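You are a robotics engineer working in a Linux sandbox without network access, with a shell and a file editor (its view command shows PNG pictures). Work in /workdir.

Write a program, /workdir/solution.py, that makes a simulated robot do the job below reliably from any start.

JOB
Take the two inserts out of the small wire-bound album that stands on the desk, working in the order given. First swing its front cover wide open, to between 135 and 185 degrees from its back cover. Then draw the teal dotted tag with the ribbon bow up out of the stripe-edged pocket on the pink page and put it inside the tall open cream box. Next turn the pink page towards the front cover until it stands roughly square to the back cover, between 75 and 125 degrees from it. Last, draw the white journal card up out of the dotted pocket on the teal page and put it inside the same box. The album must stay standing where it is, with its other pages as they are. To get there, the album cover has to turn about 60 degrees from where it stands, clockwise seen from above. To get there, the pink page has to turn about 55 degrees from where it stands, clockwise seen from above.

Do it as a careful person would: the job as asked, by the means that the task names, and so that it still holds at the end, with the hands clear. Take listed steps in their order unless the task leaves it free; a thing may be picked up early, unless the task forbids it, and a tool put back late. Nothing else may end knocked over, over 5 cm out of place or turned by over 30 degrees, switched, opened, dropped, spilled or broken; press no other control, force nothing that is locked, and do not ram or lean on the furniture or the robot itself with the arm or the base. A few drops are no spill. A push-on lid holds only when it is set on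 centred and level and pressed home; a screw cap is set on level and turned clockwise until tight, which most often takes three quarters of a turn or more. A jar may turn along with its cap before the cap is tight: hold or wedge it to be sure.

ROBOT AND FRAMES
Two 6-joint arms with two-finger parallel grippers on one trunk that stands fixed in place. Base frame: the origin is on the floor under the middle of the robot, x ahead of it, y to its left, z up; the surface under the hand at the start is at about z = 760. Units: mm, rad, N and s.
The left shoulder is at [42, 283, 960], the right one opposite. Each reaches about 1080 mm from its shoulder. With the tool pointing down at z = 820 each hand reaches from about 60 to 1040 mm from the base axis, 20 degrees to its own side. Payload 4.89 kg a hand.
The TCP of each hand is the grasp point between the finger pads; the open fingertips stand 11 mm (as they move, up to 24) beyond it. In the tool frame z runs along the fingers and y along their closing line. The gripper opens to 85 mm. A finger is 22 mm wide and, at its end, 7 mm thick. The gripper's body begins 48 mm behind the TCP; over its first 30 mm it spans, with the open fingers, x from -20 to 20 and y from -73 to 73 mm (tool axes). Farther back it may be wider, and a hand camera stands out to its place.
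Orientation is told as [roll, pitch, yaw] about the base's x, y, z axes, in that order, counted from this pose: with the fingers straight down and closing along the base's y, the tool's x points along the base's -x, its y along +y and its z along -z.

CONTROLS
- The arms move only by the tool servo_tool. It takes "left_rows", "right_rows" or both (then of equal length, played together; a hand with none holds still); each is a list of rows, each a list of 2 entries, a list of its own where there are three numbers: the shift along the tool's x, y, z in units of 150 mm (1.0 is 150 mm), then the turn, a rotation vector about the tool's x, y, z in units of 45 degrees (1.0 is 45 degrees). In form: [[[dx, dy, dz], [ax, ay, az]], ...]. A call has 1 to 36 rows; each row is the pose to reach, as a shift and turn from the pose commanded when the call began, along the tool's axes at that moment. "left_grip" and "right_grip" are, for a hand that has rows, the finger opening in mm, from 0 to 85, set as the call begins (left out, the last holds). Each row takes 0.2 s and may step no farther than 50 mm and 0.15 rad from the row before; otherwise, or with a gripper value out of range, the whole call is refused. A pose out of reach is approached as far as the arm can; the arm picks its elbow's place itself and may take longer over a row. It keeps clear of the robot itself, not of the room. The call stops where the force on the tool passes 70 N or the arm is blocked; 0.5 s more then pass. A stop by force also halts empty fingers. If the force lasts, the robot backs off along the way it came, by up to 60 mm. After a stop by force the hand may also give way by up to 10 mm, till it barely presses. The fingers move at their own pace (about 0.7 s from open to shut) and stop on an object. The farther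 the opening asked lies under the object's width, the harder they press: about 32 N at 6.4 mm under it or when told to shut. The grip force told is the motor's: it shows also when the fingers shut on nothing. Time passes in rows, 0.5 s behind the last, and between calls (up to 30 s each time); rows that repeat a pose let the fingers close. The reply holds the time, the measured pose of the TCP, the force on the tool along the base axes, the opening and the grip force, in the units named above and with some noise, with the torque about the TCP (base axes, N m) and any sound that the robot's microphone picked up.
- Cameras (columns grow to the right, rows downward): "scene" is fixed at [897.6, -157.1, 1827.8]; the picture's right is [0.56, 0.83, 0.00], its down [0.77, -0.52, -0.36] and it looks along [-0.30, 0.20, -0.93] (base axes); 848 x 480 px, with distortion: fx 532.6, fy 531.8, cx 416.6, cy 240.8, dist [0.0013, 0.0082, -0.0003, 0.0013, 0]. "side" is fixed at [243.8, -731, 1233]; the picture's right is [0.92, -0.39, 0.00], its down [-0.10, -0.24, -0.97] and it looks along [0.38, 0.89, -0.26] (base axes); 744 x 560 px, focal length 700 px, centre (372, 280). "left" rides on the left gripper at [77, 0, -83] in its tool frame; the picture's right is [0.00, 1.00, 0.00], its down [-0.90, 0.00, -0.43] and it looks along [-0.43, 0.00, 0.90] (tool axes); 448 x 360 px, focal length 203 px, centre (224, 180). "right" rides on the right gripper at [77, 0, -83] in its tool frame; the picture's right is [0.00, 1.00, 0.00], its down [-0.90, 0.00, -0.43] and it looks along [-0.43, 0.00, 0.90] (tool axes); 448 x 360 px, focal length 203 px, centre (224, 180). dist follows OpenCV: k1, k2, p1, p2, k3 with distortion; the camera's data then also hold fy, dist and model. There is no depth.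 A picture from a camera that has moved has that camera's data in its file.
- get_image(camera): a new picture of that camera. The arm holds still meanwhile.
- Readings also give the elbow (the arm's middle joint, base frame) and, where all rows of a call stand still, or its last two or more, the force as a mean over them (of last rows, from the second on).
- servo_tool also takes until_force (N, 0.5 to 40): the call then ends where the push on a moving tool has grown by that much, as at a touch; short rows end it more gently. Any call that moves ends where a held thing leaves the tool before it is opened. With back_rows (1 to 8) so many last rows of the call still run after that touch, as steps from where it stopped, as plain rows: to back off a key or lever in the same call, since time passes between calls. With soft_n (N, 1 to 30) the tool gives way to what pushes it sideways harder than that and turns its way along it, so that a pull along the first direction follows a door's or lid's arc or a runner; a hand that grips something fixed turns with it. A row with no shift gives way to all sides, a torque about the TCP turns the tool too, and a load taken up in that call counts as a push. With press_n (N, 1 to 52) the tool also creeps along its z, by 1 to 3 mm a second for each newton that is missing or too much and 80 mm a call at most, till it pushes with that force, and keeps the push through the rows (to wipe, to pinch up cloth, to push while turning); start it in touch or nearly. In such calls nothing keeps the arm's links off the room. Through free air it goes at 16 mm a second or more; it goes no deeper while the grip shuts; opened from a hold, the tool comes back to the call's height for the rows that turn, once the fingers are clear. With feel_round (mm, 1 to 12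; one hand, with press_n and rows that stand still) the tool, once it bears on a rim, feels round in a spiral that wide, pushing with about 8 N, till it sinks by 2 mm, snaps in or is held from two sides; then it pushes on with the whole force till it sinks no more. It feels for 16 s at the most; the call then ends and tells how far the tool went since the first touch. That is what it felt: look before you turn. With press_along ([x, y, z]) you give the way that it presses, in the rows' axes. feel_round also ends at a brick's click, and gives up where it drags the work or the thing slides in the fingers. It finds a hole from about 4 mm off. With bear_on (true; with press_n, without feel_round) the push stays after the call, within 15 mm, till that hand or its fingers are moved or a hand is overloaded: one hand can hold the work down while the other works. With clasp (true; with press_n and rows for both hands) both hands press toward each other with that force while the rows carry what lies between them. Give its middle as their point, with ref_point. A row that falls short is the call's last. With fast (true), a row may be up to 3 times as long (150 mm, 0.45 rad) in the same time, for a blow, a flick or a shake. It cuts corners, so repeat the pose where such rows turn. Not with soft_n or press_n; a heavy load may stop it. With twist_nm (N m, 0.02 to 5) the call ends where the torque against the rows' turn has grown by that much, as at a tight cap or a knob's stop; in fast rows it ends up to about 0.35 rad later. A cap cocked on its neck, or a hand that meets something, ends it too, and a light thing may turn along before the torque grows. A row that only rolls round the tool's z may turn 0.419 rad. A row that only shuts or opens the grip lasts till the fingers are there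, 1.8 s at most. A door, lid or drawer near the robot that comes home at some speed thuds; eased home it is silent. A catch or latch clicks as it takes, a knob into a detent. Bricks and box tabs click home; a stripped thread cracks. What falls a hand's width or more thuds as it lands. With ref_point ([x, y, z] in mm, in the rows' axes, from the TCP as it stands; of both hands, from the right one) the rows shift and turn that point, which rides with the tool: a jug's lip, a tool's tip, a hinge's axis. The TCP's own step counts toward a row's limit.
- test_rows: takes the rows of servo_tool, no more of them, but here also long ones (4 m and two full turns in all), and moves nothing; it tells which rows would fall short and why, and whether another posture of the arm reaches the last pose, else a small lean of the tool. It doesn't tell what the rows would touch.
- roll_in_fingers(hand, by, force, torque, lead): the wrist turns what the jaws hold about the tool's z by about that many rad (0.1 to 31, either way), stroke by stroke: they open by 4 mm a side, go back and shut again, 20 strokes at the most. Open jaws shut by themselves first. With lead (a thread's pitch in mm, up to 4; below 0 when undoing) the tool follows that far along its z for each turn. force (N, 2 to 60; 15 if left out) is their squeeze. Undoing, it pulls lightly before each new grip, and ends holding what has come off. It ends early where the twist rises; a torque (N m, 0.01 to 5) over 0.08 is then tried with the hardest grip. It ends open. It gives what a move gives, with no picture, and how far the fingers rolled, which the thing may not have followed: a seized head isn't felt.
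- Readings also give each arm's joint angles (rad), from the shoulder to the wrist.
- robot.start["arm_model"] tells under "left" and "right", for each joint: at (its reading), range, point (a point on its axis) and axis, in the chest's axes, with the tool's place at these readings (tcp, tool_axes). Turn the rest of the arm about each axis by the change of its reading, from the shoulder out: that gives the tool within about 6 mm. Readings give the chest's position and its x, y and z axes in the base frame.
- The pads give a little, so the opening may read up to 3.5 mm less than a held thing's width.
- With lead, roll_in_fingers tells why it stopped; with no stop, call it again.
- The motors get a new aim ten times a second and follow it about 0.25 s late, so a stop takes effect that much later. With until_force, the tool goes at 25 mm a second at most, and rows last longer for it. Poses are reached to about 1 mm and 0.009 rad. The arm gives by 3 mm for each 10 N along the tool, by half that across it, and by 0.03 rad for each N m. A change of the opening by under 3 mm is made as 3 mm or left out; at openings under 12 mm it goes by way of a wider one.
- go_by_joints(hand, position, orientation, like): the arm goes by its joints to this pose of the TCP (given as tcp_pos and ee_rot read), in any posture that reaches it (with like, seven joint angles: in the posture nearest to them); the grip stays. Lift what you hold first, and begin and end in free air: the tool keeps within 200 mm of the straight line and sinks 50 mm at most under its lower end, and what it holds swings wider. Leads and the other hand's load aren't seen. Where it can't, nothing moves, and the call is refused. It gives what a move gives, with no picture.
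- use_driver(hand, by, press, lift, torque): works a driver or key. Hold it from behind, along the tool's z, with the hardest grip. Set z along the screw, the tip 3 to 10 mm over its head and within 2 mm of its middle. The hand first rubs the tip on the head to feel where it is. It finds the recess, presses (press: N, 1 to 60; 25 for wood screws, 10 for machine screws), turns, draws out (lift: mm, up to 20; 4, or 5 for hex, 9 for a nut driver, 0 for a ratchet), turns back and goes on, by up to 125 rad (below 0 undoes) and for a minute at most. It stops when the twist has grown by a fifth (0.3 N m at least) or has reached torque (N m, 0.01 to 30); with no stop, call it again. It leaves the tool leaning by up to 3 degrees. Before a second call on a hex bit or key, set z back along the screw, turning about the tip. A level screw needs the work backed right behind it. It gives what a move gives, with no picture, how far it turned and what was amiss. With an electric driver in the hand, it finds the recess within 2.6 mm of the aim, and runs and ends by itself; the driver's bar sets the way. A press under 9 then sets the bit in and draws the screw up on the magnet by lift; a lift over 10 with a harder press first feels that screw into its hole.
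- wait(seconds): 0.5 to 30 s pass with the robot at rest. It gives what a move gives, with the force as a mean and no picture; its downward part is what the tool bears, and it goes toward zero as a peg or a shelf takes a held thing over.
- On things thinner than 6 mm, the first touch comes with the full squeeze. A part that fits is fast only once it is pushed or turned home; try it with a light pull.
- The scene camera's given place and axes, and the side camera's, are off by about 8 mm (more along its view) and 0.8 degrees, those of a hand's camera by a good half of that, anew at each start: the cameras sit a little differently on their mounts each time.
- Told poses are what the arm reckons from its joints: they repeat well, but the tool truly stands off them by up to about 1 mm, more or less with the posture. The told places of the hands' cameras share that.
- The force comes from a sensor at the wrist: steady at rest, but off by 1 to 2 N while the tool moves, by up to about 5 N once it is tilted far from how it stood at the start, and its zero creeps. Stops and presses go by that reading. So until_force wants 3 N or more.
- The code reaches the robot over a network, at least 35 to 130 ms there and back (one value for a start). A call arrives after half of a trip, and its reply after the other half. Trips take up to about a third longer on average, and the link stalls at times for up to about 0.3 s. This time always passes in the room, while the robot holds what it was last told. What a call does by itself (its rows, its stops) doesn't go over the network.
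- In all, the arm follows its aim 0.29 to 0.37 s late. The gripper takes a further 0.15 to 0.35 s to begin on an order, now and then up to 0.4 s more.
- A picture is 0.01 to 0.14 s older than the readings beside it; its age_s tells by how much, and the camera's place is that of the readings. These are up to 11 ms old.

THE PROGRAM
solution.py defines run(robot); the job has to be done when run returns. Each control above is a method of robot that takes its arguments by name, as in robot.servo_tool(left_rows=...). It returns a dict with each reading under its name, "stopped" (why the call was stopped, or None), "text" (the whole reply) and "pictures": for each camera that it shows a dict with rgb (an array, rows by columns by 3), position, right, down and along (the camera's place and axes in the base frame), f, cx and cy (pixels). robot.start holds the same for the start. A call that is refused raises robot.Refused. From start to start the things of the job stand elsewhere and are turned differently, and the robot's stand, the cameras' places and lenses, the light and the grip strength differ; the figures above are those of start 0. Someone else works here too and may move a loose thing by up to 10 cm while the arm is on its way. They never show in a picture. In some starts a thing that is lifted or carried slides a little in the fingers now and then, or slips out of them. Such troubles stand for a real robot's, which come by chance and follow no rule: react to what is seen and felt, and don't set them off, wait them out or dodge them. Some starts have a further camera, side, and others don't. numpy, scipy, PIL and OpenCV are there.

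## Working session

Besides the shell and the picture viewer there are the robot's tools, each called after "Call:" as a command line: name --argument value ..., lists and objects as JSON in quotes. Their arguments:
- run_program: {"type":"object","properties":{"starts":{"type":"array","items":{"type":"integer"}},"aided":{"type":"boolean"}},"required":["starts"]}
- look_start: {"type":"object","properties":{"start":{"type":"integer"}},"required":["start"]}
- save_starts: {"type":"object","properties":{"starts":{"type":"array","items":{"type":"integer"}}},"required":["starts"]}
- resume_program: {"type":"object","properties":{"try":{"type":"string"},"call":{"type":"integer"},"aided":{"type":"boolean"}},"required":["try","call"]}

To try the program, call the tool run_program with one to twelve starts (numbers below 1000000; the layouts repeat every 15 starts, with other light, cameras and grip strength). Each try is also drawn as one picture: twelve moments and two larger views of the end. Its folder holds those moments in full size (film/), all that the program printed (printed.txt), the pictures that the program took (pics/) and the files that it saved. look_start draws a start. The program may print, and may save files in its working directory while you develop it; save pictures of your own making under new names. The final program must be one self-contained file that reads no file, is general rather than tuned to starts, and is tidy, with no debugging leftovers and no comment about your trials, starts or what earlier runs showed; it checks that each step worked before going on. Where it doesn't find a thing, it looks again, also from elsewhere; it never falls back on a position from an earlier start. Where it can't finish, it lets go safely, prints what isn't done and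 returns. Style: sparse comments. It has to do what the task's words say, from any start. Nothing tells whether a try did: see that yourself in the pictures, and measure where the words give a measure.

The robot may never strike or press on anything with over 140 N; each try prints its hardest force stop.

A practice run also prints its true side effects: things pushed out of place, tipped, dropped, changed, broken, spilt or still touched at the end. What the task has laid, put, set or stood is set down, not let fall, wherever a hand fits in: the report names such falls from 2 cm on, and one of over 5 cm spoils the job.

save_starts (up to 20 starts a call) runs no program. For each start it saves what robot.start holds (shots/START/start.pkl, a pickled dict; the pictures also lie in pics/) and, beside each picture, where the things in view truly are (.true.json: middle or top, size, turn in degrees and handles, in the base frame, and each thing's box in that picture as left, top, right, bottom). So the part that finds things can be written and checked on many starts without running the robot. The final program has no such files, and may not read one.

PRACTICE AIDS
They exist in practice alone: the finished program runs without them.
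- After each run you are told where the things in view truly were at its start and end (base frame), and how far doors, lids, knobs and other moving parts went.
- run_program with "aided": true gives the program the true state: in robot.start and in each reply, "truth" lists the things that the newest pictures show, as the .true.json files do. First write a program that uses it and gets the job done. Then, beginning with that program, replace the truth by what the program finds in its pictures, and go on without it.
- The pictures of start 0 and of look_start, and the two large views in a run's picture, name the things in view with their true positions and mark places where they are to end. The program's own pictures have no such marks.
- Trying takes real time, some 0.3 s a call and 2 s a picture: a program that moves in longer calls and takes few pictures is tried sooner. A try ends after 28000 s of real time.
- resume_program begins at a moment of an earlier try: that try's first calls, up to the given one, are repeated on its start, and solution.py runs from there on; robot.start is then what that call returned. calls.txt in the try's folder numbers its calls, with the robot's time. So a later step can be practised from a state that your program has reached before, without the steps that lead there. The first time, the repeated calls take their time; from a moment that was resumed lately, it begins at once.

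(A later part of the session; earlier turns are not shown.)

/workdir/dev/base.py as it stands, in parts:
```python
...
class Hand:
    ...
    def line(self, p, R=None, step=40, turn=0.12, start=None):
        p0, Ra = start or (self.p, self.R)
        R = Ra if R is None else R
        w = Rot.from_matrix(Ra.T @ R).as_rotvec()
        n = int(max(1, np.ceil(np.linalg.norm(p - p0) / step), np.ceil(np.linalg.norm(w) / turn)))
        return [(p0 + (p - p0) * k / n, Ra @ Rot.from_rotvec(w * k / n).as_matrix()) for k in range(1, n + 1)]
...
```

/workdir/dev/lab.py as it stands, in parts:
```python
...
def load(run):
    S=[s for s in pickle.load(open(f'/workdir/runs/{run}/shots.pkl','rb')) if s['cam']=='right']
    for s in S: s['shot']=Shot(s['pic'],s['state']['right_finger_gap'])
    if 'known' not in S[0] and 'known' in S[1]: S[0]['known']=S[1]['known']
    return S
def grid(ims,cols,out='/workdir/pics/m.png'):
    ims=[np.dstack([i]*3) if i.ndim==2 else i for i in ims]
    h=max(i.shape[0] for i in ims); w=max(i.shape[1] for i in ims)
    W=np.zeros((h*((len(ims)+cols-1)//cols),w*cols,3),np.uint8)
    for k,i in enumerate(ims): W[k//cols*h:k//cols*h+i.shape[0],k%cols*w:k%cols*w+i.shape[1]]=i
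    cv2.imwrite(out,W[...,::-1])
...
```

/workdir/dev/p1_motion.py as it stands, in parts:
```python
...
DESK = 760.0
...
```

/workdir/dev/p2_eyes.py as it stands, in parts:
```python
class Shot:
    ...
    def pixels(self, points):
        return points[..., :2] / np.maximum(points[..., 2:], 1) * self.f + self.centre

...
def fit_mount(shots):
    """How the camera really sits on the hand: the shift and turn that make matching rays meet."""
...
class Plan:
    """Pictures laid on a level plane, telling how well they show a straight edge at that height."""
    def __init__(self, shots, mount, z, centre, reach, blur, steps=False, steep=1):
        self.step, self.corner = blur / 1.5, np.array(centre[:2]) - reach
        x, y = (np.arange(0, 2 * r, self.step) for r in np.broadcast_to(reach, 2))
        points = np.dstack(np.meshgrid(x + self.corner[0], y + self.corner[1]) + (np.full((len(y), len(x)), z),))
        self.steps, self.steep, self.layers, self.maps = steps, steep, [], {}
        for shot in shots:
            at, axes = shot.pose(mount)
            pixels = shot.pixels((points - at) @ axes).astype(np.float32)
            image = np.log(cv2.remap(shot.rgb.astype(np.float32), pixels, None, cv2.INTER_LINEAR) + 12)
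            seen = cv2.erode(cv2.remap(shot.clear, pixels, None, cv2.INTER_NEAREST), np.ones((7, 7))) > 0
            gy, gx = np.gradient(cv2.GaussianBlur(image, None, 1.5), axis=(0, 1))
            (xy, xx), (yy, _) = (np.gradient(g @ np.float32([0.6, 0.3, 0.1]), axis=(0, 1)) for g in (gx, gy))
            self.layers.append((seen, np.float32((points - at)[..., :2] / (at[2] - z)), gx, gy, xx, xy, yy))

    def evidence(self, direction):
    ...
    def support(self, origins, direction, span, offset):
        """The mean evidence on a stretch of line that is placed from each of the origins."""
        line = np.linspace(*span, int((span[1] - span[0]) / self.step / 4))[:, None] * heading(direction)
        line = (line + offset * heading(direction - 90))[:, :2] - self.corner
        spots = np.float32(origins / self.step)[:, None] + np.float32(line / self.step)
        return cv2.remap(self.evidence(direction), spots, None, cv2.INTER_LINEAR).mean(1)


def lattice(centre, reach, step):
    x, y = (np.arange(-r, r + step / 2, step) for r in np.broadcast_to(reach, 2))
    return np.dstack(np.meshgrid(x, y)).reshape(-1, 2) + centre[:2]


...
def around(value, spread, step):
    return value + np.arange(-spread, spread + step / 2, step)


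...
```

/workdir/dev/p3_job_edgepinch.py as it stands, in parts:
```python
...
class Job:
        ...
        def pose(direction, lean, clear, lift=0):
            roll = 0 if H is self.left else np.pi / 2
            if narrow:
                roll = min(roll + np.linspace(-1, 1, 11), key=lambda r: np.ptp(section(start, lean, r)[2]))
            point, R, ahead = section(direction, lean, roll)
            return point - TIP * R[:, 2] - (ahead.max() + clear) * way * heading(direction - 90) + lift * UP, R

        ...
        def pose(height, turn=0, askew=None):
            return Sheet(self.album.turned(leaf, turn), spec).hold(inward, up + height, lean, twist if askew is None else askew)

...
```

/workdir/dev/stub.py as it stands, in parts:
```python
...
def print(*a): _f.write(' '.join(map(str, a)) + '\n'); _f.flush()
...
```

```bash
cd /workdir; cat dev/p3_job.py
```

```text
def between(keys, counts):
    """Evenly spaced values from each key to the next."""
    return [v for a, b, n in zip(keys, keys[1:], counts) for v in np.linspace(a, b, n + 1)[1:]]


def tag_path(album):
    s, z = TAG['corner']
    heights = [z] + between((z, z + 8, TAG['mouth'] + 14), (5, 20))
    return [Sheet(album, TAG, (s, h)).hold(*TAG['strip']) for h in heights]


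def propping_path(album):
    """Lifts the card, tips it and rests its bottom edge on the pocket's inner end, one corner staying inside."""
    (s, z), top, (inward, up, lean) = CARD['corner'], CARD['mouth'] - 13, CARD['strip']
    rest = [CARD['pocket'][0], CARD['mouth']] + 62 * heading(-24)[:2]
    keys = [(s, z, 0, 0), (s, top - 8, 0, 0), (s, top, 15, 15), (s - 22, top, 15, 15), (*rest, 24, 17)]
    return [Sheet(album, CARD, (s, z), tilt).hold(inward, up, lean + turn)
            for s, z, tilt, turn in keys[:1] + between(keys, (7, 4, 5, 5))]


def propped_card(album, lift=0, turn=0):
    """The card standing on a corner between the two ends of its pocket."""
    (inner, outer), (cos, sin, _) = CARD['pocket'], heading(CARD['propped'])
    corner = inner + (outer - inner) * cos * cos, CARD['mouth'] - (outer - inner) * cos * sin + lift
    return Sheet(album, CARD, corner, CARD['propped'] + turn)


def card_path(album):
    inward, up, lean = CARD['deep']
    keys = [(0, 0), (20, 0), (60, 12)]
    return [propped_card(album, lift, turn).hold(inward, up, lean + turn) for lift, turn in keys[:1] + between(keys, (4, 8))]


class Job:
    def __init__(self, robot):
        self.robot, self.state = robot, dict(robot.start)
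        self.left, self.right = Hand(robot, self.state, 'left'), Hand(robot, self.state, 'right')
        self.mount = self.album = self.box = self.carried = None
        self.steadied = False

    # Looking

    def look(self):
        self.state.update(self.robot.get_image(camera='right'))
        keep(self)
        return Shot(self.state['pictures']['right'], self.right.gap)

    def view(self, at, target, roll):
        H = self.right
        H.move(*H.aim_camera(np.array(at), np.array(target), roll), grip=85 if self.carried is None else None)
        return self.look()

    def view_album(self, angle, r, z, roll, aim):
        direction = self.album.headings['back'] - angle
        return self.view(self.album.point(direction, r, 0, z), self.album.point(direction, aim, 0, LEAF_TOP - 65), roll)

    def survey(self):
        self.left.move(LEFT_REST)
        wide = [self.look()] + [self.view(*view) for view in DESK_VIEWS[:2]]
        for view in DESK_VIEWS[2:]:
            wide.append(self.view(*view))
            self.album = rough_album(wide, fit_mount(wide), *ALBUM_REGION, around(270, 70, 2), split=72)
            compare(self)
            if self.album:
                near = [self.view_album(*view) for view in SURVEY_VIEWS]
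                self.mount = fit_mount(wide + near)
                self.album = find_album(near, self.mount, self.album)
                compare(self)
            if self.album:
                self.box = find_rect(wide, self.mount, RIM_OUTLINE, *BOX_REGION) or self.seek_box()
                compare(self, 'box')
                return
        raise Failed('the album was not found')

    def measure_album(self):
        self.right.rise(LEAF_TOP + 100)
        shots = [self.view_album(*view) for view in CHECK_VIEWS[:2]]
        for view in CHECK_VIEWS[2:]:
            shots.append(self.view_album(*view))
            album = find_album(shots, self.mount, self.album)
            if album:
                self.album = album
                compare(self)
                return
        raise Failed('the album was lost from sight')

    def seek_box(self):
        self.right.rise(BOX_RIM + 190)
        shots = [self.view(*DESK_VIEWS[0])]
        for view in DESK_VIEWS[1:]:
            shots.append(self.view(*view))
            box = find_rect(shots, self.mount, RIM_OUTLINE, *BOX_REGION)
            if box:
                return box
        raise Failed('the box was not found')

    def measure_box(self, p, R):
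        """Looks from beside the given pose, so that the fingers hide none of the rim."""
        ray, to_rim = R @ CAM_AXES @ [0, -0.31, 1], self.box.centre + BOX_RIM * UP - p - R @ CAM_AT
        self.right.move(p + to_rim - ray * to_rim[2] / ray[2], R)
        self.box = find_rect([self.look()], self.mount, RIM_OUTLINE, self.box.centre, 130) or self.seek_box()
        compare(self, 'box')

    # Turning leaves

    def push_leaf(self, H, leaf, angle):
        """Pushes a leaf round by its top edge with the shut fingers; only their tips go into a narrow gap."""
        album = self.album
        start, end = album.headings[leaf], album.headings['back'] - angle
        way = np.sign(start - end)
        narrow = any(0 < way * (other - start) < 28 for other in album.headings.values())
        s, depth, space = (172, 7, 4) if narrow else (150, 14, 14)
        outline = gripper_outline(0) - [0, 0, TIP]

        def section(direction, lean, roll):
            """The pushing point, the tool's axes and how far the fingers extend ahead of their tips."""
            point = album.point(direction, s, LEAF_N[leaf], LEAF_TOP - depth)
            z = -np.cos(np.radians(lean)) * UP - np.sin(np.radians(lean)) * unit(flat(H.shoulder - point))
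            R = H.rolled(point, z, roll)
            body = outline @ R.T
            return point, R, body[body[:, 2] < depth] @ heading(direction - 90) * way

        def pose(direction, lean, clear, lift=0):
            roll = 0 if H is self.left else np.pi / 2
            if narrow:
                roll = min(roll + np.linspace(-1, 1, 11), key=lambda r: np.ptp(section(start, lean, r)[2]))
            point, R, ahead = section(direction, lean, roll)
            return point - TIP * R[:, 2] - (ahead.max() + clear) * way * heading(direction - 90) + lift * UP, R

        lean = next((a for a in range(0, 60, 5)
                     if H.reaches(*pose(start, a, space, 40)) and H.reaches(*pose(end, a, 0, 40))), None)
        if lean is None:
            raise Failed(f'the {leaf} leaf is out of reach')
        log('push', leaf, 'narrow', narrow, 'lean', lean, 'roll', round(H.roll(*pose(start, lean, 0)), 2), 'width', np.ptp(section(start, lean, H.roll(*pose(start, lean, 0)))[2]).round())
        H.go(*pose(start, lean, space, 90), grip=0)
        H.go(*pose(start, lean, space, 38))
        if not H.move(*pose(start, lean, space), step=5, until_force=4):
            H.follow([pose(start, lean, c) for c in between((space, 0), [4])] +
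                     [pose(d, lean, 0) for d in between((start, end), [int(abs(start - end) / 2) + 3])])
            H.follow([pose(end, lean, c) for c in between((0, space * 0.7), [2])])
        H.rise(LEAF_TOP + 120)

    def turn_leaf(self, leaf, goal=None):
        aim, least, most = goal or GOALS[leaf]
        for _ in range(4):
            if least <= self.album.angle(leaf) <= most:
                return
            if leaf == 'cover':
                self.right.back_off(150, 70)
                self.push_leaf(self.left, leaf, aim)
                self.left.move(LEFT_REST)
            else:
                self.push_leaf(self.right, leaf, aim)
            self.album = self.album.turned(leaf, aim - self.album.angle(leaf))
            self.measure_album()
        if not least <= self.album.angle(leaf) <= most:
            raise Failed(f'the {leaf} leaf stands at {self.album.angle(leaf):.0f} degrees')

    def steady_album(self):
        """The left hand bears down on the back leaves beside the hinge and stays there."""
        H = self.left
        for _ in range(3):
            back = self.album.headings['back']
            R = leaning(back - 165, 35) @ Rot.from_euler('z', -90, degrees=True).as_matrix()
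            p = self.album.point(back - 4, 22, -6, LEAF_TOP) - TIP * R[:, 2] + 6.5 * np.sign(R[2, 1]) * R[:, 1]
            self.right.back_off(60, 30)
            H.rise(LEAF_TOP + 110)
            H.go(p + 70 * UP, R, grip=0)
            H.go(p + 7 * UP, R, step=20)
            self.steadied = bool(H.move(p - 6 * UP, R, step=1.5, until_force=3))
            log('hold', (H.p - p).round(1))
            if self.steadied:
                H.follow([(H.p, H.R)] * 8, press_n=14, bear_on=True, press_along=(H.R.T @ -UP).tolist())
            else:
                H.rise(LEAF_TOP + 110)
                H.move(LEFT_REST)
            self.measure_album()
            if self.steadied:
                return
        raise Failed('the left hand did not meet the top of the album')

    def release_album(self):
        if self.steadied:
            self.steadied = False
            self.left.move(self.left.p + 8 * UP, step=1.5)
            self.left.rise(LEAF_TOP + 110)
            self.left.move(LEFT_REST)

    # Drawing the inserts

    def holds(self, spec):
        return spec['thick'][0] < self.right.gap < spec['thick'][1]

    def settle(self, spec, rest):
        """Shifts the shut fingers across the page till the insert no longer presses on its pocket."""
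        H, start = self.right, self.right.p
        front = heading(self.album.headings[spec['leaf']] - 90)
        for _ in range(3):
            push = (H.force() - rest) @ front
            log('null', push.round(2))
            if abs(push) < 0.7:
                break
            H.move(H.p + np.clip(push / 1.3, -2, 2) * front)
        self.album = Album(self.album.pivot + (H.p - start) @ front * front, self.album.headings)

    def pinch_strip(self, spec, paths):
        """Pinches the strip of an insert that shows above its page; returns how far above the plan, or None."""
        H, leaf, (inward, up, lean) = self.right, spec['leaf'], spec['strip']
        twist = next((a for a in range(26) if H.reaches(*Sheet(self.album, spec).hold(inward, up + 10, lean, a))), None)
        give = next((a for a in np.arange(0, 14, 0.5) if all(
            H.reaches(*pose) for path in paths for pose in path(self.album.turned(leaf, a)))), None)
        if twist is None or give is None:
            raise Failed(f'the {spec["name"]} is out of reach')
        log(spec['name'], 'twist', twist, 'give', give)
        if give <= 1.5 and twist <= 2:
            give = twist = 0

        def pose(height, turn=0, askew=None):
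            return Sheet(self.album.turned(leaf, turn), spec).hold(inward, up + height, lean, twist if askew is None else askew)

        if np.linalg.norm(H.p - pose(0)[0]) > 100:
            H.go(*pose(110), grip=spec['opening'])
            H.go(*pose(50))
        above = 0
        for _ in range(7):
            H.grip(spec['opening'])
            if H.p[2] > pose(25)[0][2]:
                H.move(*pose(20), step=5, until_force=3)
            if H.move(*pose(above), step=2.5, until_force=3):
                log('touch', (H.p - pose(0)[0]).round(1))
                return None
            rest = H.force()
            H.grip(0)
            log('shut', above, H.gap, (H.p - H.aim[0]).round(1))
            if H.gap > spec['thick'][0] and give + twist > 0:
                # With the pads askew the insert binds, so its page gives a little toward the arm.
                H.follow([pose(above, give * k, twist * (1 - k)) for k in np.linspace(0, 1, 11)[1:]])
                self.album, give, twist = self.album.turned(leaf, give), 0, 0
            elif self.holds(spec):
                self.settle(spec, rest)
                return above
            else:
                above += 1.0 if H.gap > spec['thick'][0] else -1.6
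                if above < -4:
                    break
        return None

    def lift(self, spec, path, above=0, least_gap=0):
        """Lifts a pinched insert; one that catches or is left hanging by its very edge is lowered again."""
        H = self.right
        stopped = H.follow([(H.within_reach(p + above * UP, R), R) for p, R in path[1:]], until_force=5)
        slide(self, spec['name'], 'lifted')
        if self.holds(spec) and (stopped or H.gap < least_gap):
            H.move(*path[0], step=5, until_force=3)
            return False
        return self.holds(spec)

    def look_again(self, spec):
        self.right.grip(spec['opening'])
        self.measure_album()

    def draw_tag(self):
        for _ in range(12):
            above = self.pinch_strip(TAG, [tag_path])
            if above is None:
                self.look_again(TAG)
                continue
            corners = (Sheet(self.album, TAG).corners - self.right.p) @ self.right.R
            slide(self, 'tag', 'pinched')
            path, least_gap = tag_path(self.album), min(self.right.gap - 0.25, TAG['firm'])
            if self.lift(TAG, path[:-5], above, least_gap) and self.lift(TAG, path[:1] + path[-5:], above):
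                return corners
        raise Failed('the tag did not come out')

    def pinch_propped_card(self):
        H, (p, R) = self.right, card_path(self.album)[0]
        H.grip(CARD['opening'])
        if np.linalg.norm(H.p - p) > 100:
            H.go(p + 110 * UP, R)
            H.go(p + 50 * UP, R)
        if H.move(p, R, step=4, until_force=3):
            log('touch deep', (H.p - p).round(1))
            return False
        rest = H.force()
        H.grip(0)
        slide(self, 'card', 'deep')
        if self.holds(CARD):
            self.settle(CARD, rest)
        return self.holds(CARD)

    def draw_card(self):
        """Too little of the card shows to carry it by, so it is first propped up in its pocket and taken again."""
        moved = False
        for _ in range(16):
            if moved and self.pinch_propped_card():
                corners = (propped_card(self.album).corners - self.right.p) @ self.right.R
                if self.lift(CARD, card_path(self.album)):
                    return corners
                continue
            above = self.pinch_strip(CARD, [propping_path, card_path])
            if above is None:
                self.look_again(CARD)
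            else:
                moved = True
                slide(self, 'card', 'pinched')
                self.right.follow([(self.right.within_reach(p + above * UP, R), R)
                                   for p, R in propping_path(self.album)[1:]], until_force=5)
                slide(self, 'card', 'propped')
        raise Failed('the card did not come out')

    # Putting them in the box

    def box_pose(self, spec, corners):
        """The pose that stands an insert across the middle of the box's floor, as far from the walls as reach allows."""
        H, box, options = self.right, self.box, []
        for side, askew, upright in product((-90, 90), range(-30, 31, 5), range(0, 25, 4)):
            R = Rot.from_rotvec(heading(box.yaw + 90) * np.radians(spec['box_tilt'])).as_matrix()
            R = R @ leaning(box.yaw + side + askew, spec['box_lean'] - upright)
            held, body = corners @ R.T, gripper_outline(H.gap + 9) @ R.T
            z = BOX_FLOOR - held[:, 2].min()
            inside = np.vstack([held, body[body[:, 2] + z < BOX_RIM + 5]]) @ box.axes
            p = box.centre - box.axes @ (inside.max(0) + inside.min(0)) / 2 + z * UP
            room = min(BOX_HALF - BOX_WALL - np.ptp(inside, axis=0) / 2)
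            if room > 4 and H.reaches(p, R) and H.reaches(p + 205 * UP, R):
                options.append((min(room, 10) - (abs(askew) + upright) / 10 - abs(H.roll(p, R) - 1) / 10, p, R))
        if not options:
            raise Failed('the box is out of reach')
        _, p, R = max(options, key=lambda option: option[0])
        log('room', round(_, 1), 'roll', round(H.roll(p, R), 2))
        return p, R

    def check_held(self, spec):
        slide(self, spec['name'], 'check')
        if not self.holds(spec):
            self.carried = None
            raise Slipped(f'the {spec["name"]} fell out of the fingers')

    def stand_down(self, z):
        """Lowers the carried insert till it bears on something; tells whether it did so before the tool got to z."""
        H = self.right
        rest = H.force()
        H.move(flat(H.p) + z * UP, step=1.5, until_force=3)
        for _ in range(8):
            f = H.force() - rest
            log('floor', round(H.p[2] - z, 1), f.round(1))
            if f[2] > 1.2:
                return True
            H.move(H.p - 0.7 * UP)
        return False

    def leave_in_box(self, spec, p, R):
        """Lowers the insert to the floor and lets go; tells whether it got there."""
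        H, mouth = self.right, p + (BOX_RIM - BOX_FLOOR - 15) * UP
        if H.move(mouth, R, step=5, until_force=4):
            return False
        before = self.look()
        if fit_rect([before], self.mount, RIM_OUTLINE, self.box)[1] < 0.18:
            return False
        down = not H.move(p + 25 * UP, R, step=5, until_force=4)
        if down and spec is TAG_BY_EDGES:
            # So slight a hold would give way before the floor is felt.
            H.move(p, R, step=3, until_force=3)
        elif down:
            down = self.stand_down(p[2] - 10)
        slide(self, spec['name'], 'check')
        if not self.holds(spec):
            print(f'The {spec["name"]} left the fingers early, inside the box.')
        elif not down:
            return False
        H.grip(H.gap + 9)
        self.carried = None
        H.move(mouth, R, step=20)
        if changed_floor(before, self.look(), self.mount, self.box) < 500:
            raise Failed(f'the {spec["name"]} is not to be seen in the box')
        return True

    def put_in_box(self, spec, corners):
        H, over = self.right, (BOX_RIM - BOX_FLOOR + 40) * UP
        self.carried = corners
        H.rise(BOX_RIM + 35 + np.linalg.norm(corners, axis=1).max(), step=30)
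        for _ in range(6):
            self.check_held(spec)
            seen_at, (p, R) = self.box.centre, self.box_pose(spec, corners)
            self.measure_box(p + over, R)
            self.check_held(spec)
            if np.linalg.norm(self.box.centre - seen_at) > 25:
                continue
            p, R = self.box_pose(spec, corners)
            done = not H.move(p + over, R) and self.leave_in_box(spec, p, R)
            H.rise((p + over)[2], step=20)
            if done:
                return
            log('early touch', (H.p - p).round(1))
        raise Failed(f'the {spec["name"]} did not get down to the floor of the box')

    # Fetching a tag that has slipped out

    def clearance(self, points):
        leaves = [Rect(self.album.point(d, 95, 0, 0), d) for d in self.album.headings.values()]
        return min([self.box.distance(points, BOX_HALF, BOX_RIM)] + [leaf.distance(points, (100, 10), LEAF_TOP) for leaf in leaves])

    def arm_clearance(self, p, R, gap):
        if not self.right.reaches(p, R):
            return -np.inf
        filled = np.vstack([gripper_outline(gap)[::3] * (k, k, 1) for k in (0.25, 0.5, 0.75, 1)])
        wrist = np.array(between(self.right.wrist(p, R), (5, 5)))
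        return min(self.clearance(p + filled @ R.T), self.clearance(wrist) - WRIST_RADIUS)

    def find_fallen_tag(self, near):
        self.right.rise(BOX_RIM + 110)
        middle = np.array([min(near[0], self.album.pivot[0] - 250), near[1], DESK + 370])
        for side in (0, 180, 90, 270):
            shot = self.view(middle + 130 * heading(side), flat(near) + DESK * UP, 0.5)
            tag = find_rect([shot], self.mount, TAG_OUTLINE, near, 260, least=0.34)
            if tag:
                at = tag.centre + 40 * unit(flat(self.right.shoulder - tag.centre)) + (DESK + 320) * UP
                tag = find_rect([self.view(at, tag.centre + DESK * UP, 0.5)], self.mount, TAG_OUTLINE, tag.centre, 15, least=0.36)
            if tag:
                return tag
        return None

    def touch_desk(self, p, R, gap):
        H = self.right
        H.go(flat(p) + (BOX_RIM + 60) * UP, R, grip=gap)
        return not H.move(p + 12 * UP, R, step=5, until_force=4) and H.move(p - 8 * UP, R, step=1.5, until_force=3)

    def edge_pose(self, tag):
        """A pose in which the fingertips straddle one end of the lying tag, or None if there is no room."""
        for lean, toward in product((20, 15, 10), (tag.yaw, tag.yaw + 180)):
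            R = leaning(toward + 180, -lean)
            p = tag.centre + 48 * heading(toward) + DESK * UP - 12 * R[:, 2] - PAD_HALF * R[:, 0]
            if self.arm_clearance(p, R, 82) > 10:
                log('edge pose', tag.centre[:2], tag.yaw, 'lean', lean, 'clear', round(self.arm_clearance(p, R, 82)), 'roll', round(self.right.roll(p, R), 2))
                return p, R
        return None

    def drag_clear(self, tag):
        """Slides the tag under the fingertips toward open desk; returns where to."""
        H, start = self.right, tag.centre + (DESK + 3) * UP
        least, most = min(start[0], self.box.centre[0]), max(start[0], self.album.pivot[0] - 150)
        ways = [np.linspace(start, start + 80 * heading(d), 4) for d in range(0, 360, 15)]
        way = max((w for w in ways if least <= w[-1, 0] <= most), key=lambda w: sum(self.clearance(q[None]) for q in w))

        def room(R):
            return min(self.arm_clearance(q - TIP * R[:, 2], R, 0) for q in way[::3])

        R = max((leaning(d, lean) for d in range(0, 360, 20) for lean in (0, 15, 30)), key=lambda R: min(room(R), 25) - R[2, 2])
        log('drag', way[0].round(), way[-1].round(), 'room', round(room(R)), 'lean', R[2, 2].round(2))
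        if room(R) < 6:
            raise Failed('the fallen tag is out of reach')
        if self.touch_desk(start - TIP * R[:, 2] + PAD_HALF * R[2, 0] * UP, R, 0):
            H.follow([(H.p, R)] * 6 + [(H.p + shift, R) for shift in between((0 * UP, way[-1] - start), [16])],
                     press_n=12, press_along=(R.T @ -UP).tolist())
        return way[-1]

    def pinch_edges(self, tag, p, R):
        """Lifts the tag by its side edges; returns its corners in the tool's frame, or None."""
        H = self.right
        if not self.touch_desk(p, R, 82):
            return None
        log('desk', (H.p - p).round(1))
        H.move(H.p + 2 * UP)
        H.grip(67)
        corners = (tag.centre + DESK * UP + np.array(list(product((-60, 60), (-35, 35)))) @ tag.axes.T - H.p) @ R
        slide(self, 'tag', 'edges')
        H.rise(DESK + 140, step=6)
        slide(self, 'tag', 'raised')
        return corners if self.holds(TAG_BY_EDGES) else None

    def fetch_tag(self):
        near = self.right.p
        for _ in range(8):
            tag = self.find_fallen_tag(near)
            if tag is None or self.box.distance(tag.centre[None], BOX_HALF, BOX_RIM) == 0:
                if self.box.distance(flat(near)[None], BOX_HALF, BOX_RIM) > 60:
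                    raise Failed('the tag fell out of the fingers and was not found')
                print('The tag slipped out of the fingers into the box.')
                return
            pose = self.edge_pose(tag)
            if pose is None:
                near = self.drag_clear(tag)
                continue
            corners, near = self.pinch_edges(tag, *pose), tag.centre
            if corners is not None:
                try:
                    return self.put_in_box(TAG_BY_EDGES, corners)
                except Slipped:
                    near = self.right.p
        raise Failed('the tag could not be taken off the desk')

    # The whole job

    def stow(self, spec, draw):
        self.steady_album()
        try:
            self.put_in_box(spec, draw())
        except Slipped:
            if spec is not TAG:
                raise
            self.release_album()
            self.fetch_tag()
        self.release_album()
        self.measure_album()

    def check_leaves(self, teal):
        self.turn_leaf('teal', (teal, 0, teal + 3))
        for leaf in GOALS:
            self.turn_leaf(leaf)

    def let_go(self):
        """Frees both hands and draws them back; a carried insert is first stood on the desk, away from the box."""
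        H = self.right
        if self.carried is not None:
            self.release_album()
            R = leaning(self.album.headings['teal'], 20)
            z = DESK - (self.carried @ R.T)[:, 2].min()
            spots = [self.album.point(self.album.headings['back'] - angle, 260, 0, z) for angle in (30, 55, 80, 105)]
            p = max(spots, key=lambda spot: np.linalg.norm(spot - self.box.centre))
            H.rise(BOX_RIM + 180)
            H.move(flat(p) + H.p[2] * UP, R)
            H.move(p - 10 * UP, R, step=4, until_force=3)
        H.grip(min(H.gap + 12, 85))
        H.rise(BOX_RIM + 100, step=15)
        self.release_album()
        H.back_off(120, 50)

    def work(self):
        steps = {'opening the front cover': lambda: self.turn_leaf('cover'),
                 'putting the tag in the box': lambda: self.stow(TAG, self.draw_tag),
                 'turning the pink page': lambda: self.turn_leaf('pink'),
                 'putting the journal card in the box': lambda: self.stow(CARD, self.draw_card),
                 'checking the leaves at the end': lambda: self.check_leaves(teal)}
        try:
            self.survey()
            teal = self.album.angle('teal')
            for name in list(steps):
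                steps[name]()
                del steps[name]
        except (Failed, self.robot.Refused) as trouble:
            print(f'Stopped because {trouble}. Not done: {"; ".join(steps)}.')
        self.let_go()


def run(robot):
    Job(robot).work()
```

```bash
cd /workdir; cat dev/dbg.py; cat dev/drop.py; cat dev/build.sh; cat dev/final.py; cat dev/lab.py
```

```text
import pickle, inspect, builtins
SHOTS, KNOWN = [], {}
_f = open('log.txt', 'w')
def log(*a): _f.write(' '.join(map(str, a)) + '\n'); _f.flush()
def note(job):
    for t in job.state.get('truth', []): KNOWN[t['name']] = t
def slide(job, name, tag):
    t = [t for t in job.state.get('truth', []) if name in t['name'] and 'size' in t and ('journal' in t['name'] or 'dotted tag' in t['name'])]
    H = job.right
    log('   slide', name, tag, 't', job.state['t'], *((((np.array(t[0]['centre']) - H.p) @ H.R).round(0), 'foot', t[0]['foot_top_z'][0], 'tilt', t[0]['tilt']) if t else ()), 'z', H.p[2], 'gap', H.gap, job.state['right_contact_force'], (job.state['stopped'] or '').replace('(right hand)', '')[11:50])
def keep(job):
    note(job)
    st = [f.function for f in inspect.stack()[2:6] if f.function not in ('view', 'view_album', '<listcomp>')]
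    SHOTS.append(dict(cam='right', tag=st[0] + str(len(SHOTS)), pic=job.state['pictures']['right'], known=dict(KNOWN), state={k: v for k, v in job.state.items() if k != 'pictures'}))
def compare(job, what='album'):
    note(job); k = KNOWN
    if what == 'box':
        t = k.get('photo box')
        if t: log('   boxerr', (job.box.centre[:2] - t['centre'][:2]).round(1), round((job.box.yaw - t['yaw'] + 90) % 180 - 90, 1), 'at', t['centre'])
    elif job.album:
        A = job.album
        log('   album t', job.state['t'], A.pivot[:2].round(1), round(A.headings['back'], 1), np.round([A.angle(l) for l in A.headings][1:], 1))
        if 'album cover' in k and 'pink page' in k:
            a = dict(cover=k['album cover']['now'], pink=k['pink page']['now'], teal=k.get('teal page', dict(now=6.8))['now'], back=0)
            T = Album(flat(k['album cover']['pivot']), {n: 280.2 - v for n, v in a.items()})
            e = [(A.point(A.headings[l], s, 0, 0) - T.point(T.headings[l], s, 0, 0)) @ heading(T.headings[l] - 90) for l, s in (('pink', 85), ('teal', 158))]
            log('   alberr', (A.pivot - T.pivot)[:2].round(1), np.array([A.headings[l] - T.headings[l] for l in a]).round(1), 'lat', np.round(e, 1))
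def after(job):
    job.look(); log('   after', [(t['name'], t['centre'], t['tilt']) for t in job.state.get('truth', []) if t['name'] in ('dotted tag', 'journal card', 'photo box')])
_run = run
def run(robot):
    for t in robot.start.get('truth', []): KNOWN[t['name']] = t
    try: _run(robot)
    finally: pickle.dump(SHOTS, open('shots.pkl', 'wb'))
_follow = Hand.follow
def follow(self, poses, grip=None, **o):
    s = _follow(self, poses, grip, **o)
    if s and 'changed by' not in s and 'left the tool' not in s:
        log('STOP', self.name, [f.function for f in inspect.stack()[1:4]], self.state['t'], self.p, self.state[self.name + '_contact_force'], s[:150])
    return s
Hand.follow = follow

# Test harness: lets go of the tag after a distance that depends on the start, and ends after the tag.
import zlib
_put, _fol = Job.put_in_box, Hand.follow
DROP = dict(left=None)
def put_in_box(self, spec, corners):
    if spec is TAG and DROP['left'] is None:
        p, R = self.box_pose(spec, corners)
        total = 100 + np.linalg.norm((p - self.right.p)[:2])
        DROP['left'] = total * (zlib.crc32(self.robot.start['pictures']['right']['rgb'].tobytes()) % 100) / 100
        print('drop after', round(DROP['left']), 'of', round(total))
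    return _put(self, spec, corners)
def follow(self, poses, grip=None, **o):
    if self.name == 'right' and DROP['left'] is not None and DROP['left'] >= 0:
        last = self.p
        for i, (p, R) in enumerate(poses):
            DROP['left'] -= np.linalg.norm(p - last); last = p
            if DROP['left'] < 0:
                if i: _fol(self, poses[:i], grip, **o)
                _fol(self, poses[i:i + 4], 14)
                _fol(self, [(self.p, self.R)] * 3, 0)
                return 'the held thing left the tool'
    return _fol(self, poses, grip, **o)
Job.put_in_box, Hand.follow = put_in_box, follow
_find = Job.find_fallen_tag
def find(self, near):
    t = _find(self, near); k = KNOWN['dotted tag']
    print('near', np.round(near[:2]), 'found', t and (t.centre[:2], t.yaw), 'true', k['centre'], k['yaw'], k['tilt'], 'box', self.box.centre[:2])
    return t
Job.find_fallen_tag = find
_turn = Job.turn_leaf
def turn(self, leaf, goal=None):
    if leaf == 'pink': raise Failed('test over')
    return _turn(self, leaf, goal)
Job.turn_leaf = turn
cd /workdir && cat dev/p1_motion.py dev/p2_eyes.py dev/p3_job.py dev/dbg.py > solution.py && python -m py_compile solution.py && echo built
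import re
s=''.join(open(f'/workdir/dev/{n}.py').read() for n in ('p1_motion','p2_eyes','p3_job'))
s=''.join(l for l in s.splitlines(True) if not re.match(r'\s*(log|slide|keep|compare|after)\(',l))
open('/workdir/solution.py','w').write(s.rstrip()+'\n')
compile(s,'solution.py','exec'); print('final',s.count('\n'),'lines; longest',max(map(len,s.splitlines())))
import sys,pickle,time,glob,os
from functools import cached_property
log=lambda *a: None
exec(open('/workdir/dev/p1_motion.py').read()); exec(open('/workdir/dev/p2_eyes.py').read())
np.set_printoptions(suppress=True,linewidth=200,precision=2)
def load(run):
    S=[s for s in pickle.load(open(f'/workdir/runs/{run}/shots.pkl','rb')) if s['cam']=='right']
    for s in S: s['shot']=Shot(s['pic'],s['state']['right_finger_gap'])
    if 'known' not in S[0] and 'known' in S[1]: S[0]['known']=S[1]['known']
    return S
def grid(ims,cols,out='/workdir/pics/m.png'):
    ims=[np.dstack([i]*3) if i.ndim==2 else i for i in ims]
    h=max(i.shape[0] for i in ims); w=max(i.shape[1] for i in ims)
    W=np.zeros((h*((len(ims)+cols-1)//cols),w*cols,3),np.uint8)
    for k,i in enumerate(ims): W[k//cols*h:k//cols*h+i.shape[0],k%cols*w:k%cols*w+i.shape[1]]=i
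    cv2.imwrite(out,W[...,::-1])
def truth(s):
    k=s['known']
    a=dict(cover=k['album cover']['now'], pink=k['pink page']['now'], teal=k.get('teal page', dict(now=6.8))['now'], gold=k.get('gold dotted page', dict(now=3.2))['now'], back=0)
    return Album(flat(k['album cover']['pivot']), {n: 280.2 - v for n, v in a.items()})
RUNS=['026_start14','026_start4','026_start6','020_start9','020_start3','019_start8','019_start10']
```

View /workdir/start0/pics/000_scene.png

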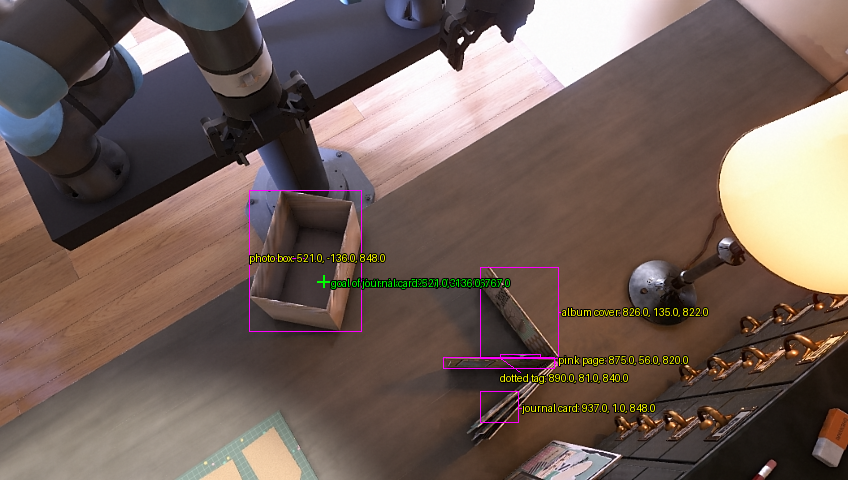

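```bash
cd /workdir; ls runs | tail -50; ls runs/051_start120; cat runs/051_start120/printed.txt | head -30; cat dev/t18.py; ls shots | head -30; python - <<'E'
import json
for t in json.load(open('/workdir/shots/0/pics/000_scene.true.json')) if True else []: print(t)
E
```

```text
037_start70
037_start74
038_start61
039_start61
040_start105
040_start106
040_start107
040_start108
040_start109
040_start110
040_start111
040_start112
040_start113
040_start114
040_start115
040_start116
041_start76
041_start77
041_start78
041_start79
041_start80
041_start81
041_start82
041_start83
041_start84
041_start85
041_start87
041_start88
042_start61
043_start61
044_start61
045_start61
046_start61
047_start82
048_start61
049_start61
050_start61
051_start120
051_start122
051_start123
051_start124
051_start126
051_start127
051_start128
051_start129
051_start130
051_start132
051_start133
051_start134
052_start61
calls.txt
film
film.png
log.txt
pics
printed.txt
shots.pkl
solution.py
drop after 446 of 495
near [ 527. -133.] found (array([ 499.3, -114.2]), np.float64(144.0)) true [492.0, -109.0, 766.0] 54.0 90 box [ 519. -136.]
The tag slipped out of the fingers into the box.
Stopped because test over. Not done: turning the pink page; putting the journal card in the box; checking the leaves at the end.
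exec(open('/workdir/dev/lab.py').read())
log=print
S=load('039_start61'); sh=[s['shot'] for s in S]
m=fit_mount(sh[:5]); print(m)
for L in (50,51,52,53,54,55,57,60):
    print(L,end=' '); find_rect(sh[:3],m,(np.array([L,35]),DESK+3),np.array([680,-90]),200)
for i in range(3): find_rect(sh[i:i+1],m,TAG_OUTLINE,np.array([680,-90]),200)
print('false positives')
import glob
for r in sorted(glob.glob('/workdir/runs/041_start*'))[:12]:
    S=load(r.split('/')[-1]); sh=[s['shot'] for s in S[:4]]; m=fit_mount(sh)
    print(r[-7:],end=' '); find_rect(sh,m,TAG_OUTLINE,np.array([650,-200]),(250,400))
0
1
10
11
12
13
14
2
3
4
5
6
7
8
9
time_s
things
```

```bash
cd /workdir; cat > dev/t19.py <<'E'
exec(open('/workdir/dev/lab.py').read())
import glob
def find_edge(shots, mount, centre=np.array([400, -130])):
    plan = Plan(shots, mount, DESK, centre, (230, 330), 2.5, steps=True)
    origins, yaws = lattice(centre, (160, 0), 1), around(90, 12, 0.25)
    score = np.array([plan.support(origins, yaw, (-300, 300), 0) for yaw in yaws])
    i, j = np.unravel_index(np.argmax(score), score.shape)
    s = score.copy(); s[:, max(0,j-8):j+9] = 0
    i2, j2 = np.unravel_index(np.argmax(s), s.shape)
    return origins[j], yaws[i], score[i, j].round(2), origins[j2][0], yaws[i2], s.max().round(2), plan
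ims=[]
for r in sorted(glob.glob('/workdir/runs/041_start*'))+sorted(glob.glob('/workdir/runs/051_start*')):
    S=load(r.split('/')[-1]); n=[i for i,s in enumerate(S) if s['tag'].startswith('survey')]; sh=[S[i]['shot'] for i in n]; m=fit_mount(sh)
    wide=sh[:-5]
    o=find_edge(wide,m)
    print(r[-12:],len(wide), S[5]['known']['album cover']['pivot'][0]-530, *o[:-1])
    if len(ims)<8: ims.append((o[-1].evidence(90)*255).astype(np.uint8))
grid(ims,4)
E
python dev/t19.py
```

```text
/041_start76 4 398.0 [ 438. -130.] 90.5 0.25 429.0 92.25 0.22
/041_start77 4 398.0 [ 307. -130.] 90.0 0.34 440.0 90.0 0.32
/041_start78 4 348.0 [ 390. -130.] 90.0 0.4 338.0 89.75 0.22
/041_start79 4 398.0 [ 438. -130.] 90.25 0.35 429.0 92.5 0.23
/041_start80 4 398.0 [ 440. -130.] 90.5 0.32 304.0 89.75 0.26
/041_start81 4 398.0 [ 437. -130.] 90.0 0.35 428.0 91.75 0.25
/041_start82 4 348.0 [ 389. -130.] 90.0 0.39 398.0 87.5 0.33
/041_start83 4 348.0 [ 390. -130.] 90.0 0.37 381.0 92.75 0.24
/041_start84 4 348.0 [ 390. -130.] 90.0 0.34 307.0 90.25 0.25
/041_start85 4 448.0 [ 488. -130.] 90.25 0.29 442.0 89.75 0.24
/041_start87 4 398.0 [ 304. -130.] 90.0 0.29 440.0 90.0 0.22
/041_start88 4 448.0 [ 489. -130.] 90.5 0.37 480.0 88.25 0.26
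051_start120 4 398.0 [ 439. -130.] 89.75 0.27 430.0 92.25 0.21
051_start122 4 398.0 [ 438. -130.] 89.75 0.29 420.0 90.25 0.21
051_start123 4 348.0 [ 389. -130.] 90.25 0.37 380.0 92.5 0.19
051_start124 4 398.0 [ 440. -130.] 90.0 0.27 302.0 90.5 0.26
051_start126 4 398.0 [ 440. -130.] 90.0 0.45 240.0 90.0 0.36
051_start127 4 348.0 [ 391. -130.] 89.5 0.39 400.0 87.25 0.32
051_start128 4 348.0 [ 390. -130.] 90.0 0.44 247.0 89.75 0.31
051_start129 4 348.0 [ 392. -130.] 90.0 0.36 383.0 92.5 0.22
051_start130 4 448.0 [ 489. -130.] 89.75 0.36 498.0 92.25 0.24
051_start132 4 398.0 [ 437. -130.] 90.0 0.3 428.0 91.75 0.24
051_start133 4 448.0 [ 487. -130.] 90.0 0.42 321.0 89.75 0.29
051_start134 4 448.0 [ 489. -130.] 90.0 0.37 316.0 89.75 0.3
```

```bash
cd /workdir; cat > dev/t20.py <<'E'
exec(open('/workdir/dev/lab.py').read())
ims=[]
for r in ('041_start77','041_start82'):
    S=load(r); n=[i for i,s in enumerate(S) if s['tag'].startswith('survey')]; sh=[S[i]['shot'] for i in n]; m=fit_mount(sh)
    for s in sh[:4]:
        x,y=np.meshgrid(np.arange(200,650,1.25),np.arange(-500,200,1.25))
        pts=np.dstack([x,y,np.full(x.shape,DESK)])
        at,ax=s.pose(m); px=s.pixels((pts-at)@ax).astype(np.float32)
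        im=cv2.remap(s.rgb,px,None,cv2.INTER_LINEAR)
        for X in (300,350,400,450): cv2.line(im,(int((X-200)/1.25),0),(int((X-200)/1.25),25),(255,0,0),1); cv2.putText(im,str(X),(int((X-200)/1.25)-14,38),0,0.4,(255,0,0))
        cv2.putText(im,str(at.round()),(5,550),0,0.45,(0,255,0))
        ims.append(im)
grid(ims,4)
E
python dev/t20.py
```

```text
(no output)
```

View /workdir/pics/m.png

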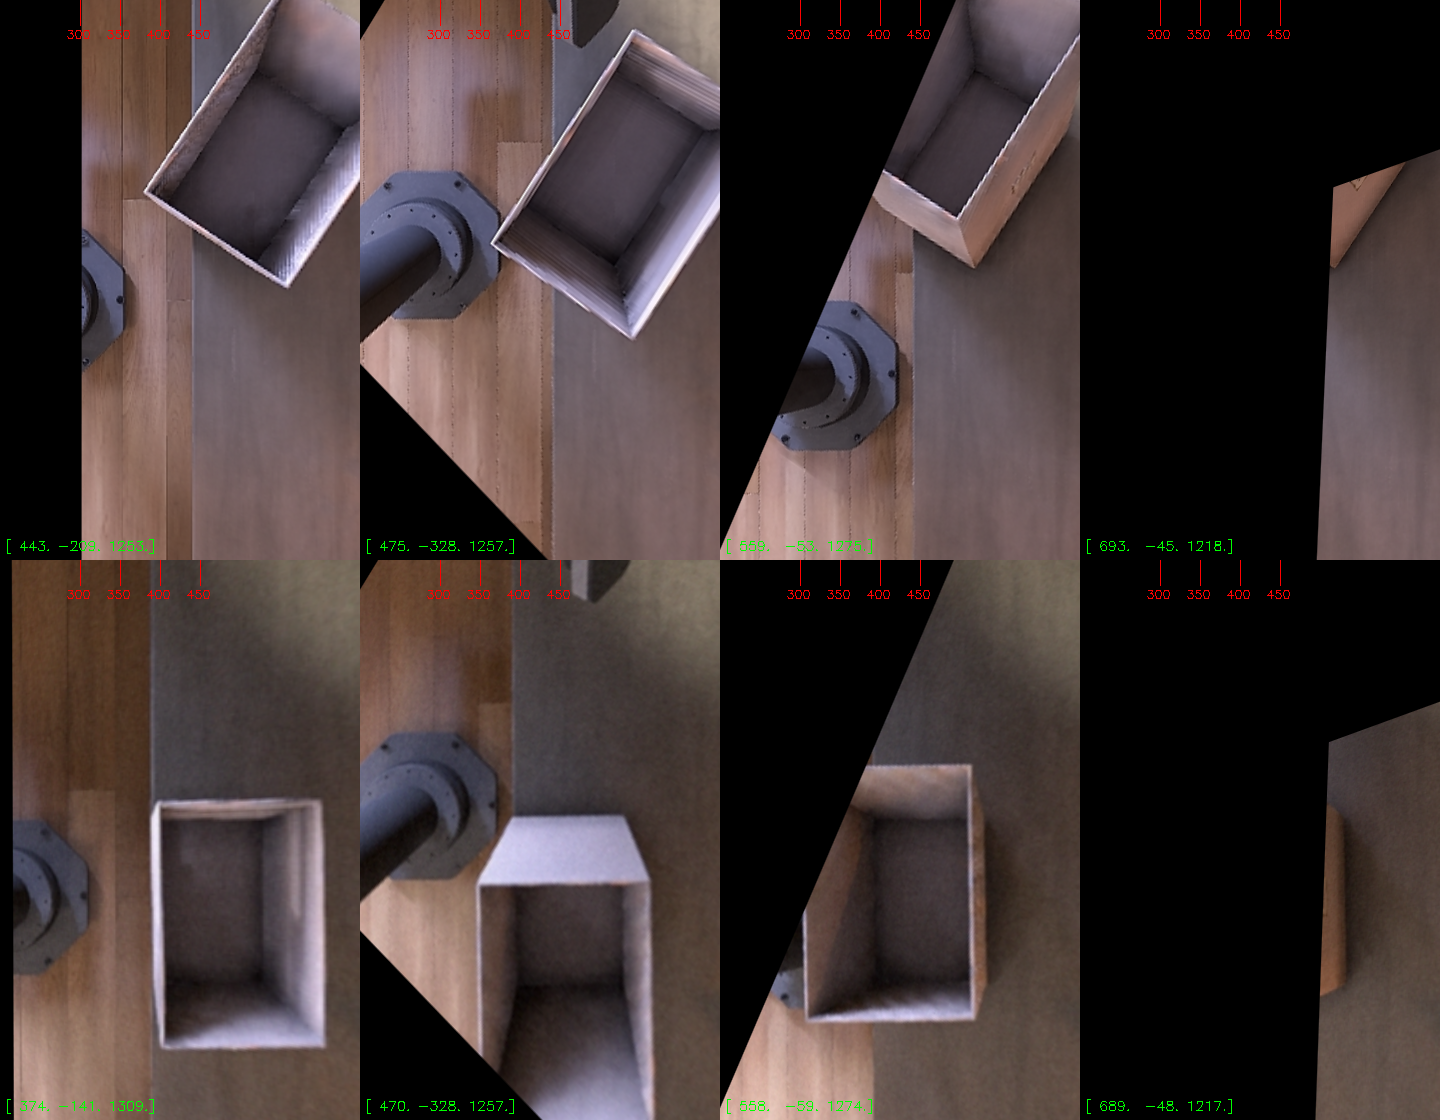

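```bash
cd /workdir; sed -i 's/image = np.log(cv2.remap(shot.rgb.astype(np.float32), pixels, None, cv2.INTER_LINEAR) + 12)/image = np.log(cv2.remap(np.float32(shot.rgb), pixels, None, cv2.INTER_LINEAR, borderMode=cv2.BORDER_REPLICATE) + 12)/' dev/p2_eyes.py; grep -n REPLICATE dev/p2_eyes.py; sed -i 's/-530/-490/' dev/t19.py; python dev/t19.py; cat runs/052_start61/solution.py | tail -30
```

```text
77:            image = np.log(cv2.remap(np.float32(shot.rgb), pixels, None, cv2.INTER_LINEAR, borderMode=cv2.BORDER_REPLICATE) + 12)
/041_start76 4 438.0 [ 438. -130.] 90.5 0.25 429.0 92.25 0.22
/041_start77 4 438.0 [ 440. -130.] 90.0 0.32 431.0 92.0 0.21
/041_start78 4 388.0 [ 390. -130.] 90.0 0.4 338.0 89.75 0.22
/041_start79 4 438.0 [ 438. -130.] 90.0 0.35 429.0 92.5 0.23
/041_start80 4 438.0 [ 440. -130.] 90.5 0.32 449.0 91.75 0.23
/041_start81 4 438.0 [ 437. -130.] 90.0 0.35 428.0 91.75 0.25
/041_start82 4 388.0 [ 389. -130.] 90.0 0.39 398.0 87.5 0.33
/041_start83 4 388.0 [ 390. -130.] 90.0 0.37 381.0 92.75 0.24
/041_start84 4 388.0 [ 390. -130.] 90.0 0.34 378.0 92.75 0.19
/041_start85 4 488.0 [ 488. -130.] 90.25 0.29 442.0 89.75 0.24
/041_start87 4 438.0 [ 440. -130.] 90.0 0.22 431.0 92.25 0.17
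/041_start88 4 488.0 [ 489. -130.] 90.5 0.37 480.0 88.25 0.26
051_start120 4 438.0 [ 439. -130.] 89.75 0.27 430.0 92.25 0.21
051_start122 4 438.0 [ 438. -130.] 89.75 0.29 420.0 90.25 0.21
051_start123 4 388.0 [ 389. -130.] 90.25 0.37 380.0 92.5 0.19
051_start124 4 438.0 [ 440. -130.] 90.0 0.27 420.0 90.0 0.19
051_start126 4 438.0 [ 440. -130.] 90.0 0.45 431.0 92.25 0.29
051_start127 4 388.0 [ 391. -130.] 89.5 0.39 400.0 87.25 0.32
051_start128 4 388.0 [ 390. -130.] 90.0 0.44 352.0 90.0 0.2
051_start129 4 388.0 [ 392. -130.] 90.0 0.36 383.0 92.25 0.21
051_start130 4 488.0 [ 489. -130.] 89.75 0.36 498.0 92.25 0.24
051_start132 4 438.0 [ 437. -130.] 90.0 0.3 428.0 91.75 0.24
051_start133 4 488.0 [ 487. -130.] 90.0 0.42 497.0 87.5 0.27
051_start134 4 488.0 [ 489. -130.] 90.0 0.37 480.0 87.25 0.19
Hand.follow = follow

def run(robot):
    J = Job(robot); J.steadied = True
    H = J.right
    J.release_album()
    import re
    H.move(np.array([450., 0, 1050]), H.rolled(np.array([450., 0, 1050]), -UP, 1.0))
    for lean in (65,):
        for hd in (-85, -78, -70):
            z = np.sin(np.radians(lean)) * heading(hd) - np.cos(np.radians(lean)) * UP
            line = []
            for ex in (348, 398, 448):
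                out = ''
                for y in (-400, -300, -200, -100, 0, 100, 170, 240):
                    p = np.array([ex - 22., y, 770])
                    x = heading(hd - 90); R = np.column_stack([x, np.cross(z, x), z])
                    r = H.roll(p, R)
                    q = p - 35 * heading(0); a = flat(q) + 860 * UP
                    poses = [(a, H.rolled(a, unit(-UP * (1 - k) + z * k), r)) for k in (0, .5)] + [(a, R), (q, R), (p, R), (p + 100 * UP, R)]
                    p0, R0 = H.p, H.R
                    rows = [[(R0.T @ (pp - p0) / 150).tolist(), (Rot.from_matrix(R0.T @ RR).as_rotvec() * 4 / np.pi).tolist()] for pp, RR in poses]
                    try: t = robot.test_rows(right_rows=rows)['text']
                    except robot.Refused as e: t = 'REF'
                    m = re.search(r'row (\d+): ([^;]*)', t)
                    out += ' ok' if 'every row' in t else ' ' + (m[1] + ('A' if 'other arm' in m[2] else 'B' if 'body' in m[2] else 'J' if 'joint' in m[2] else '?') if m else 'RF')
                line.append(out)
            print(lean, hd, ' |'.join(line))
    for y in (-400, -300, -200, -100, 0, 100, 170, 240):
        p = np.array([376., y, 770]); print(y, round(H.roll(p, R), 2), round(H.stretch(p, R)), H.wrist(p, R).round().tolist())
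```

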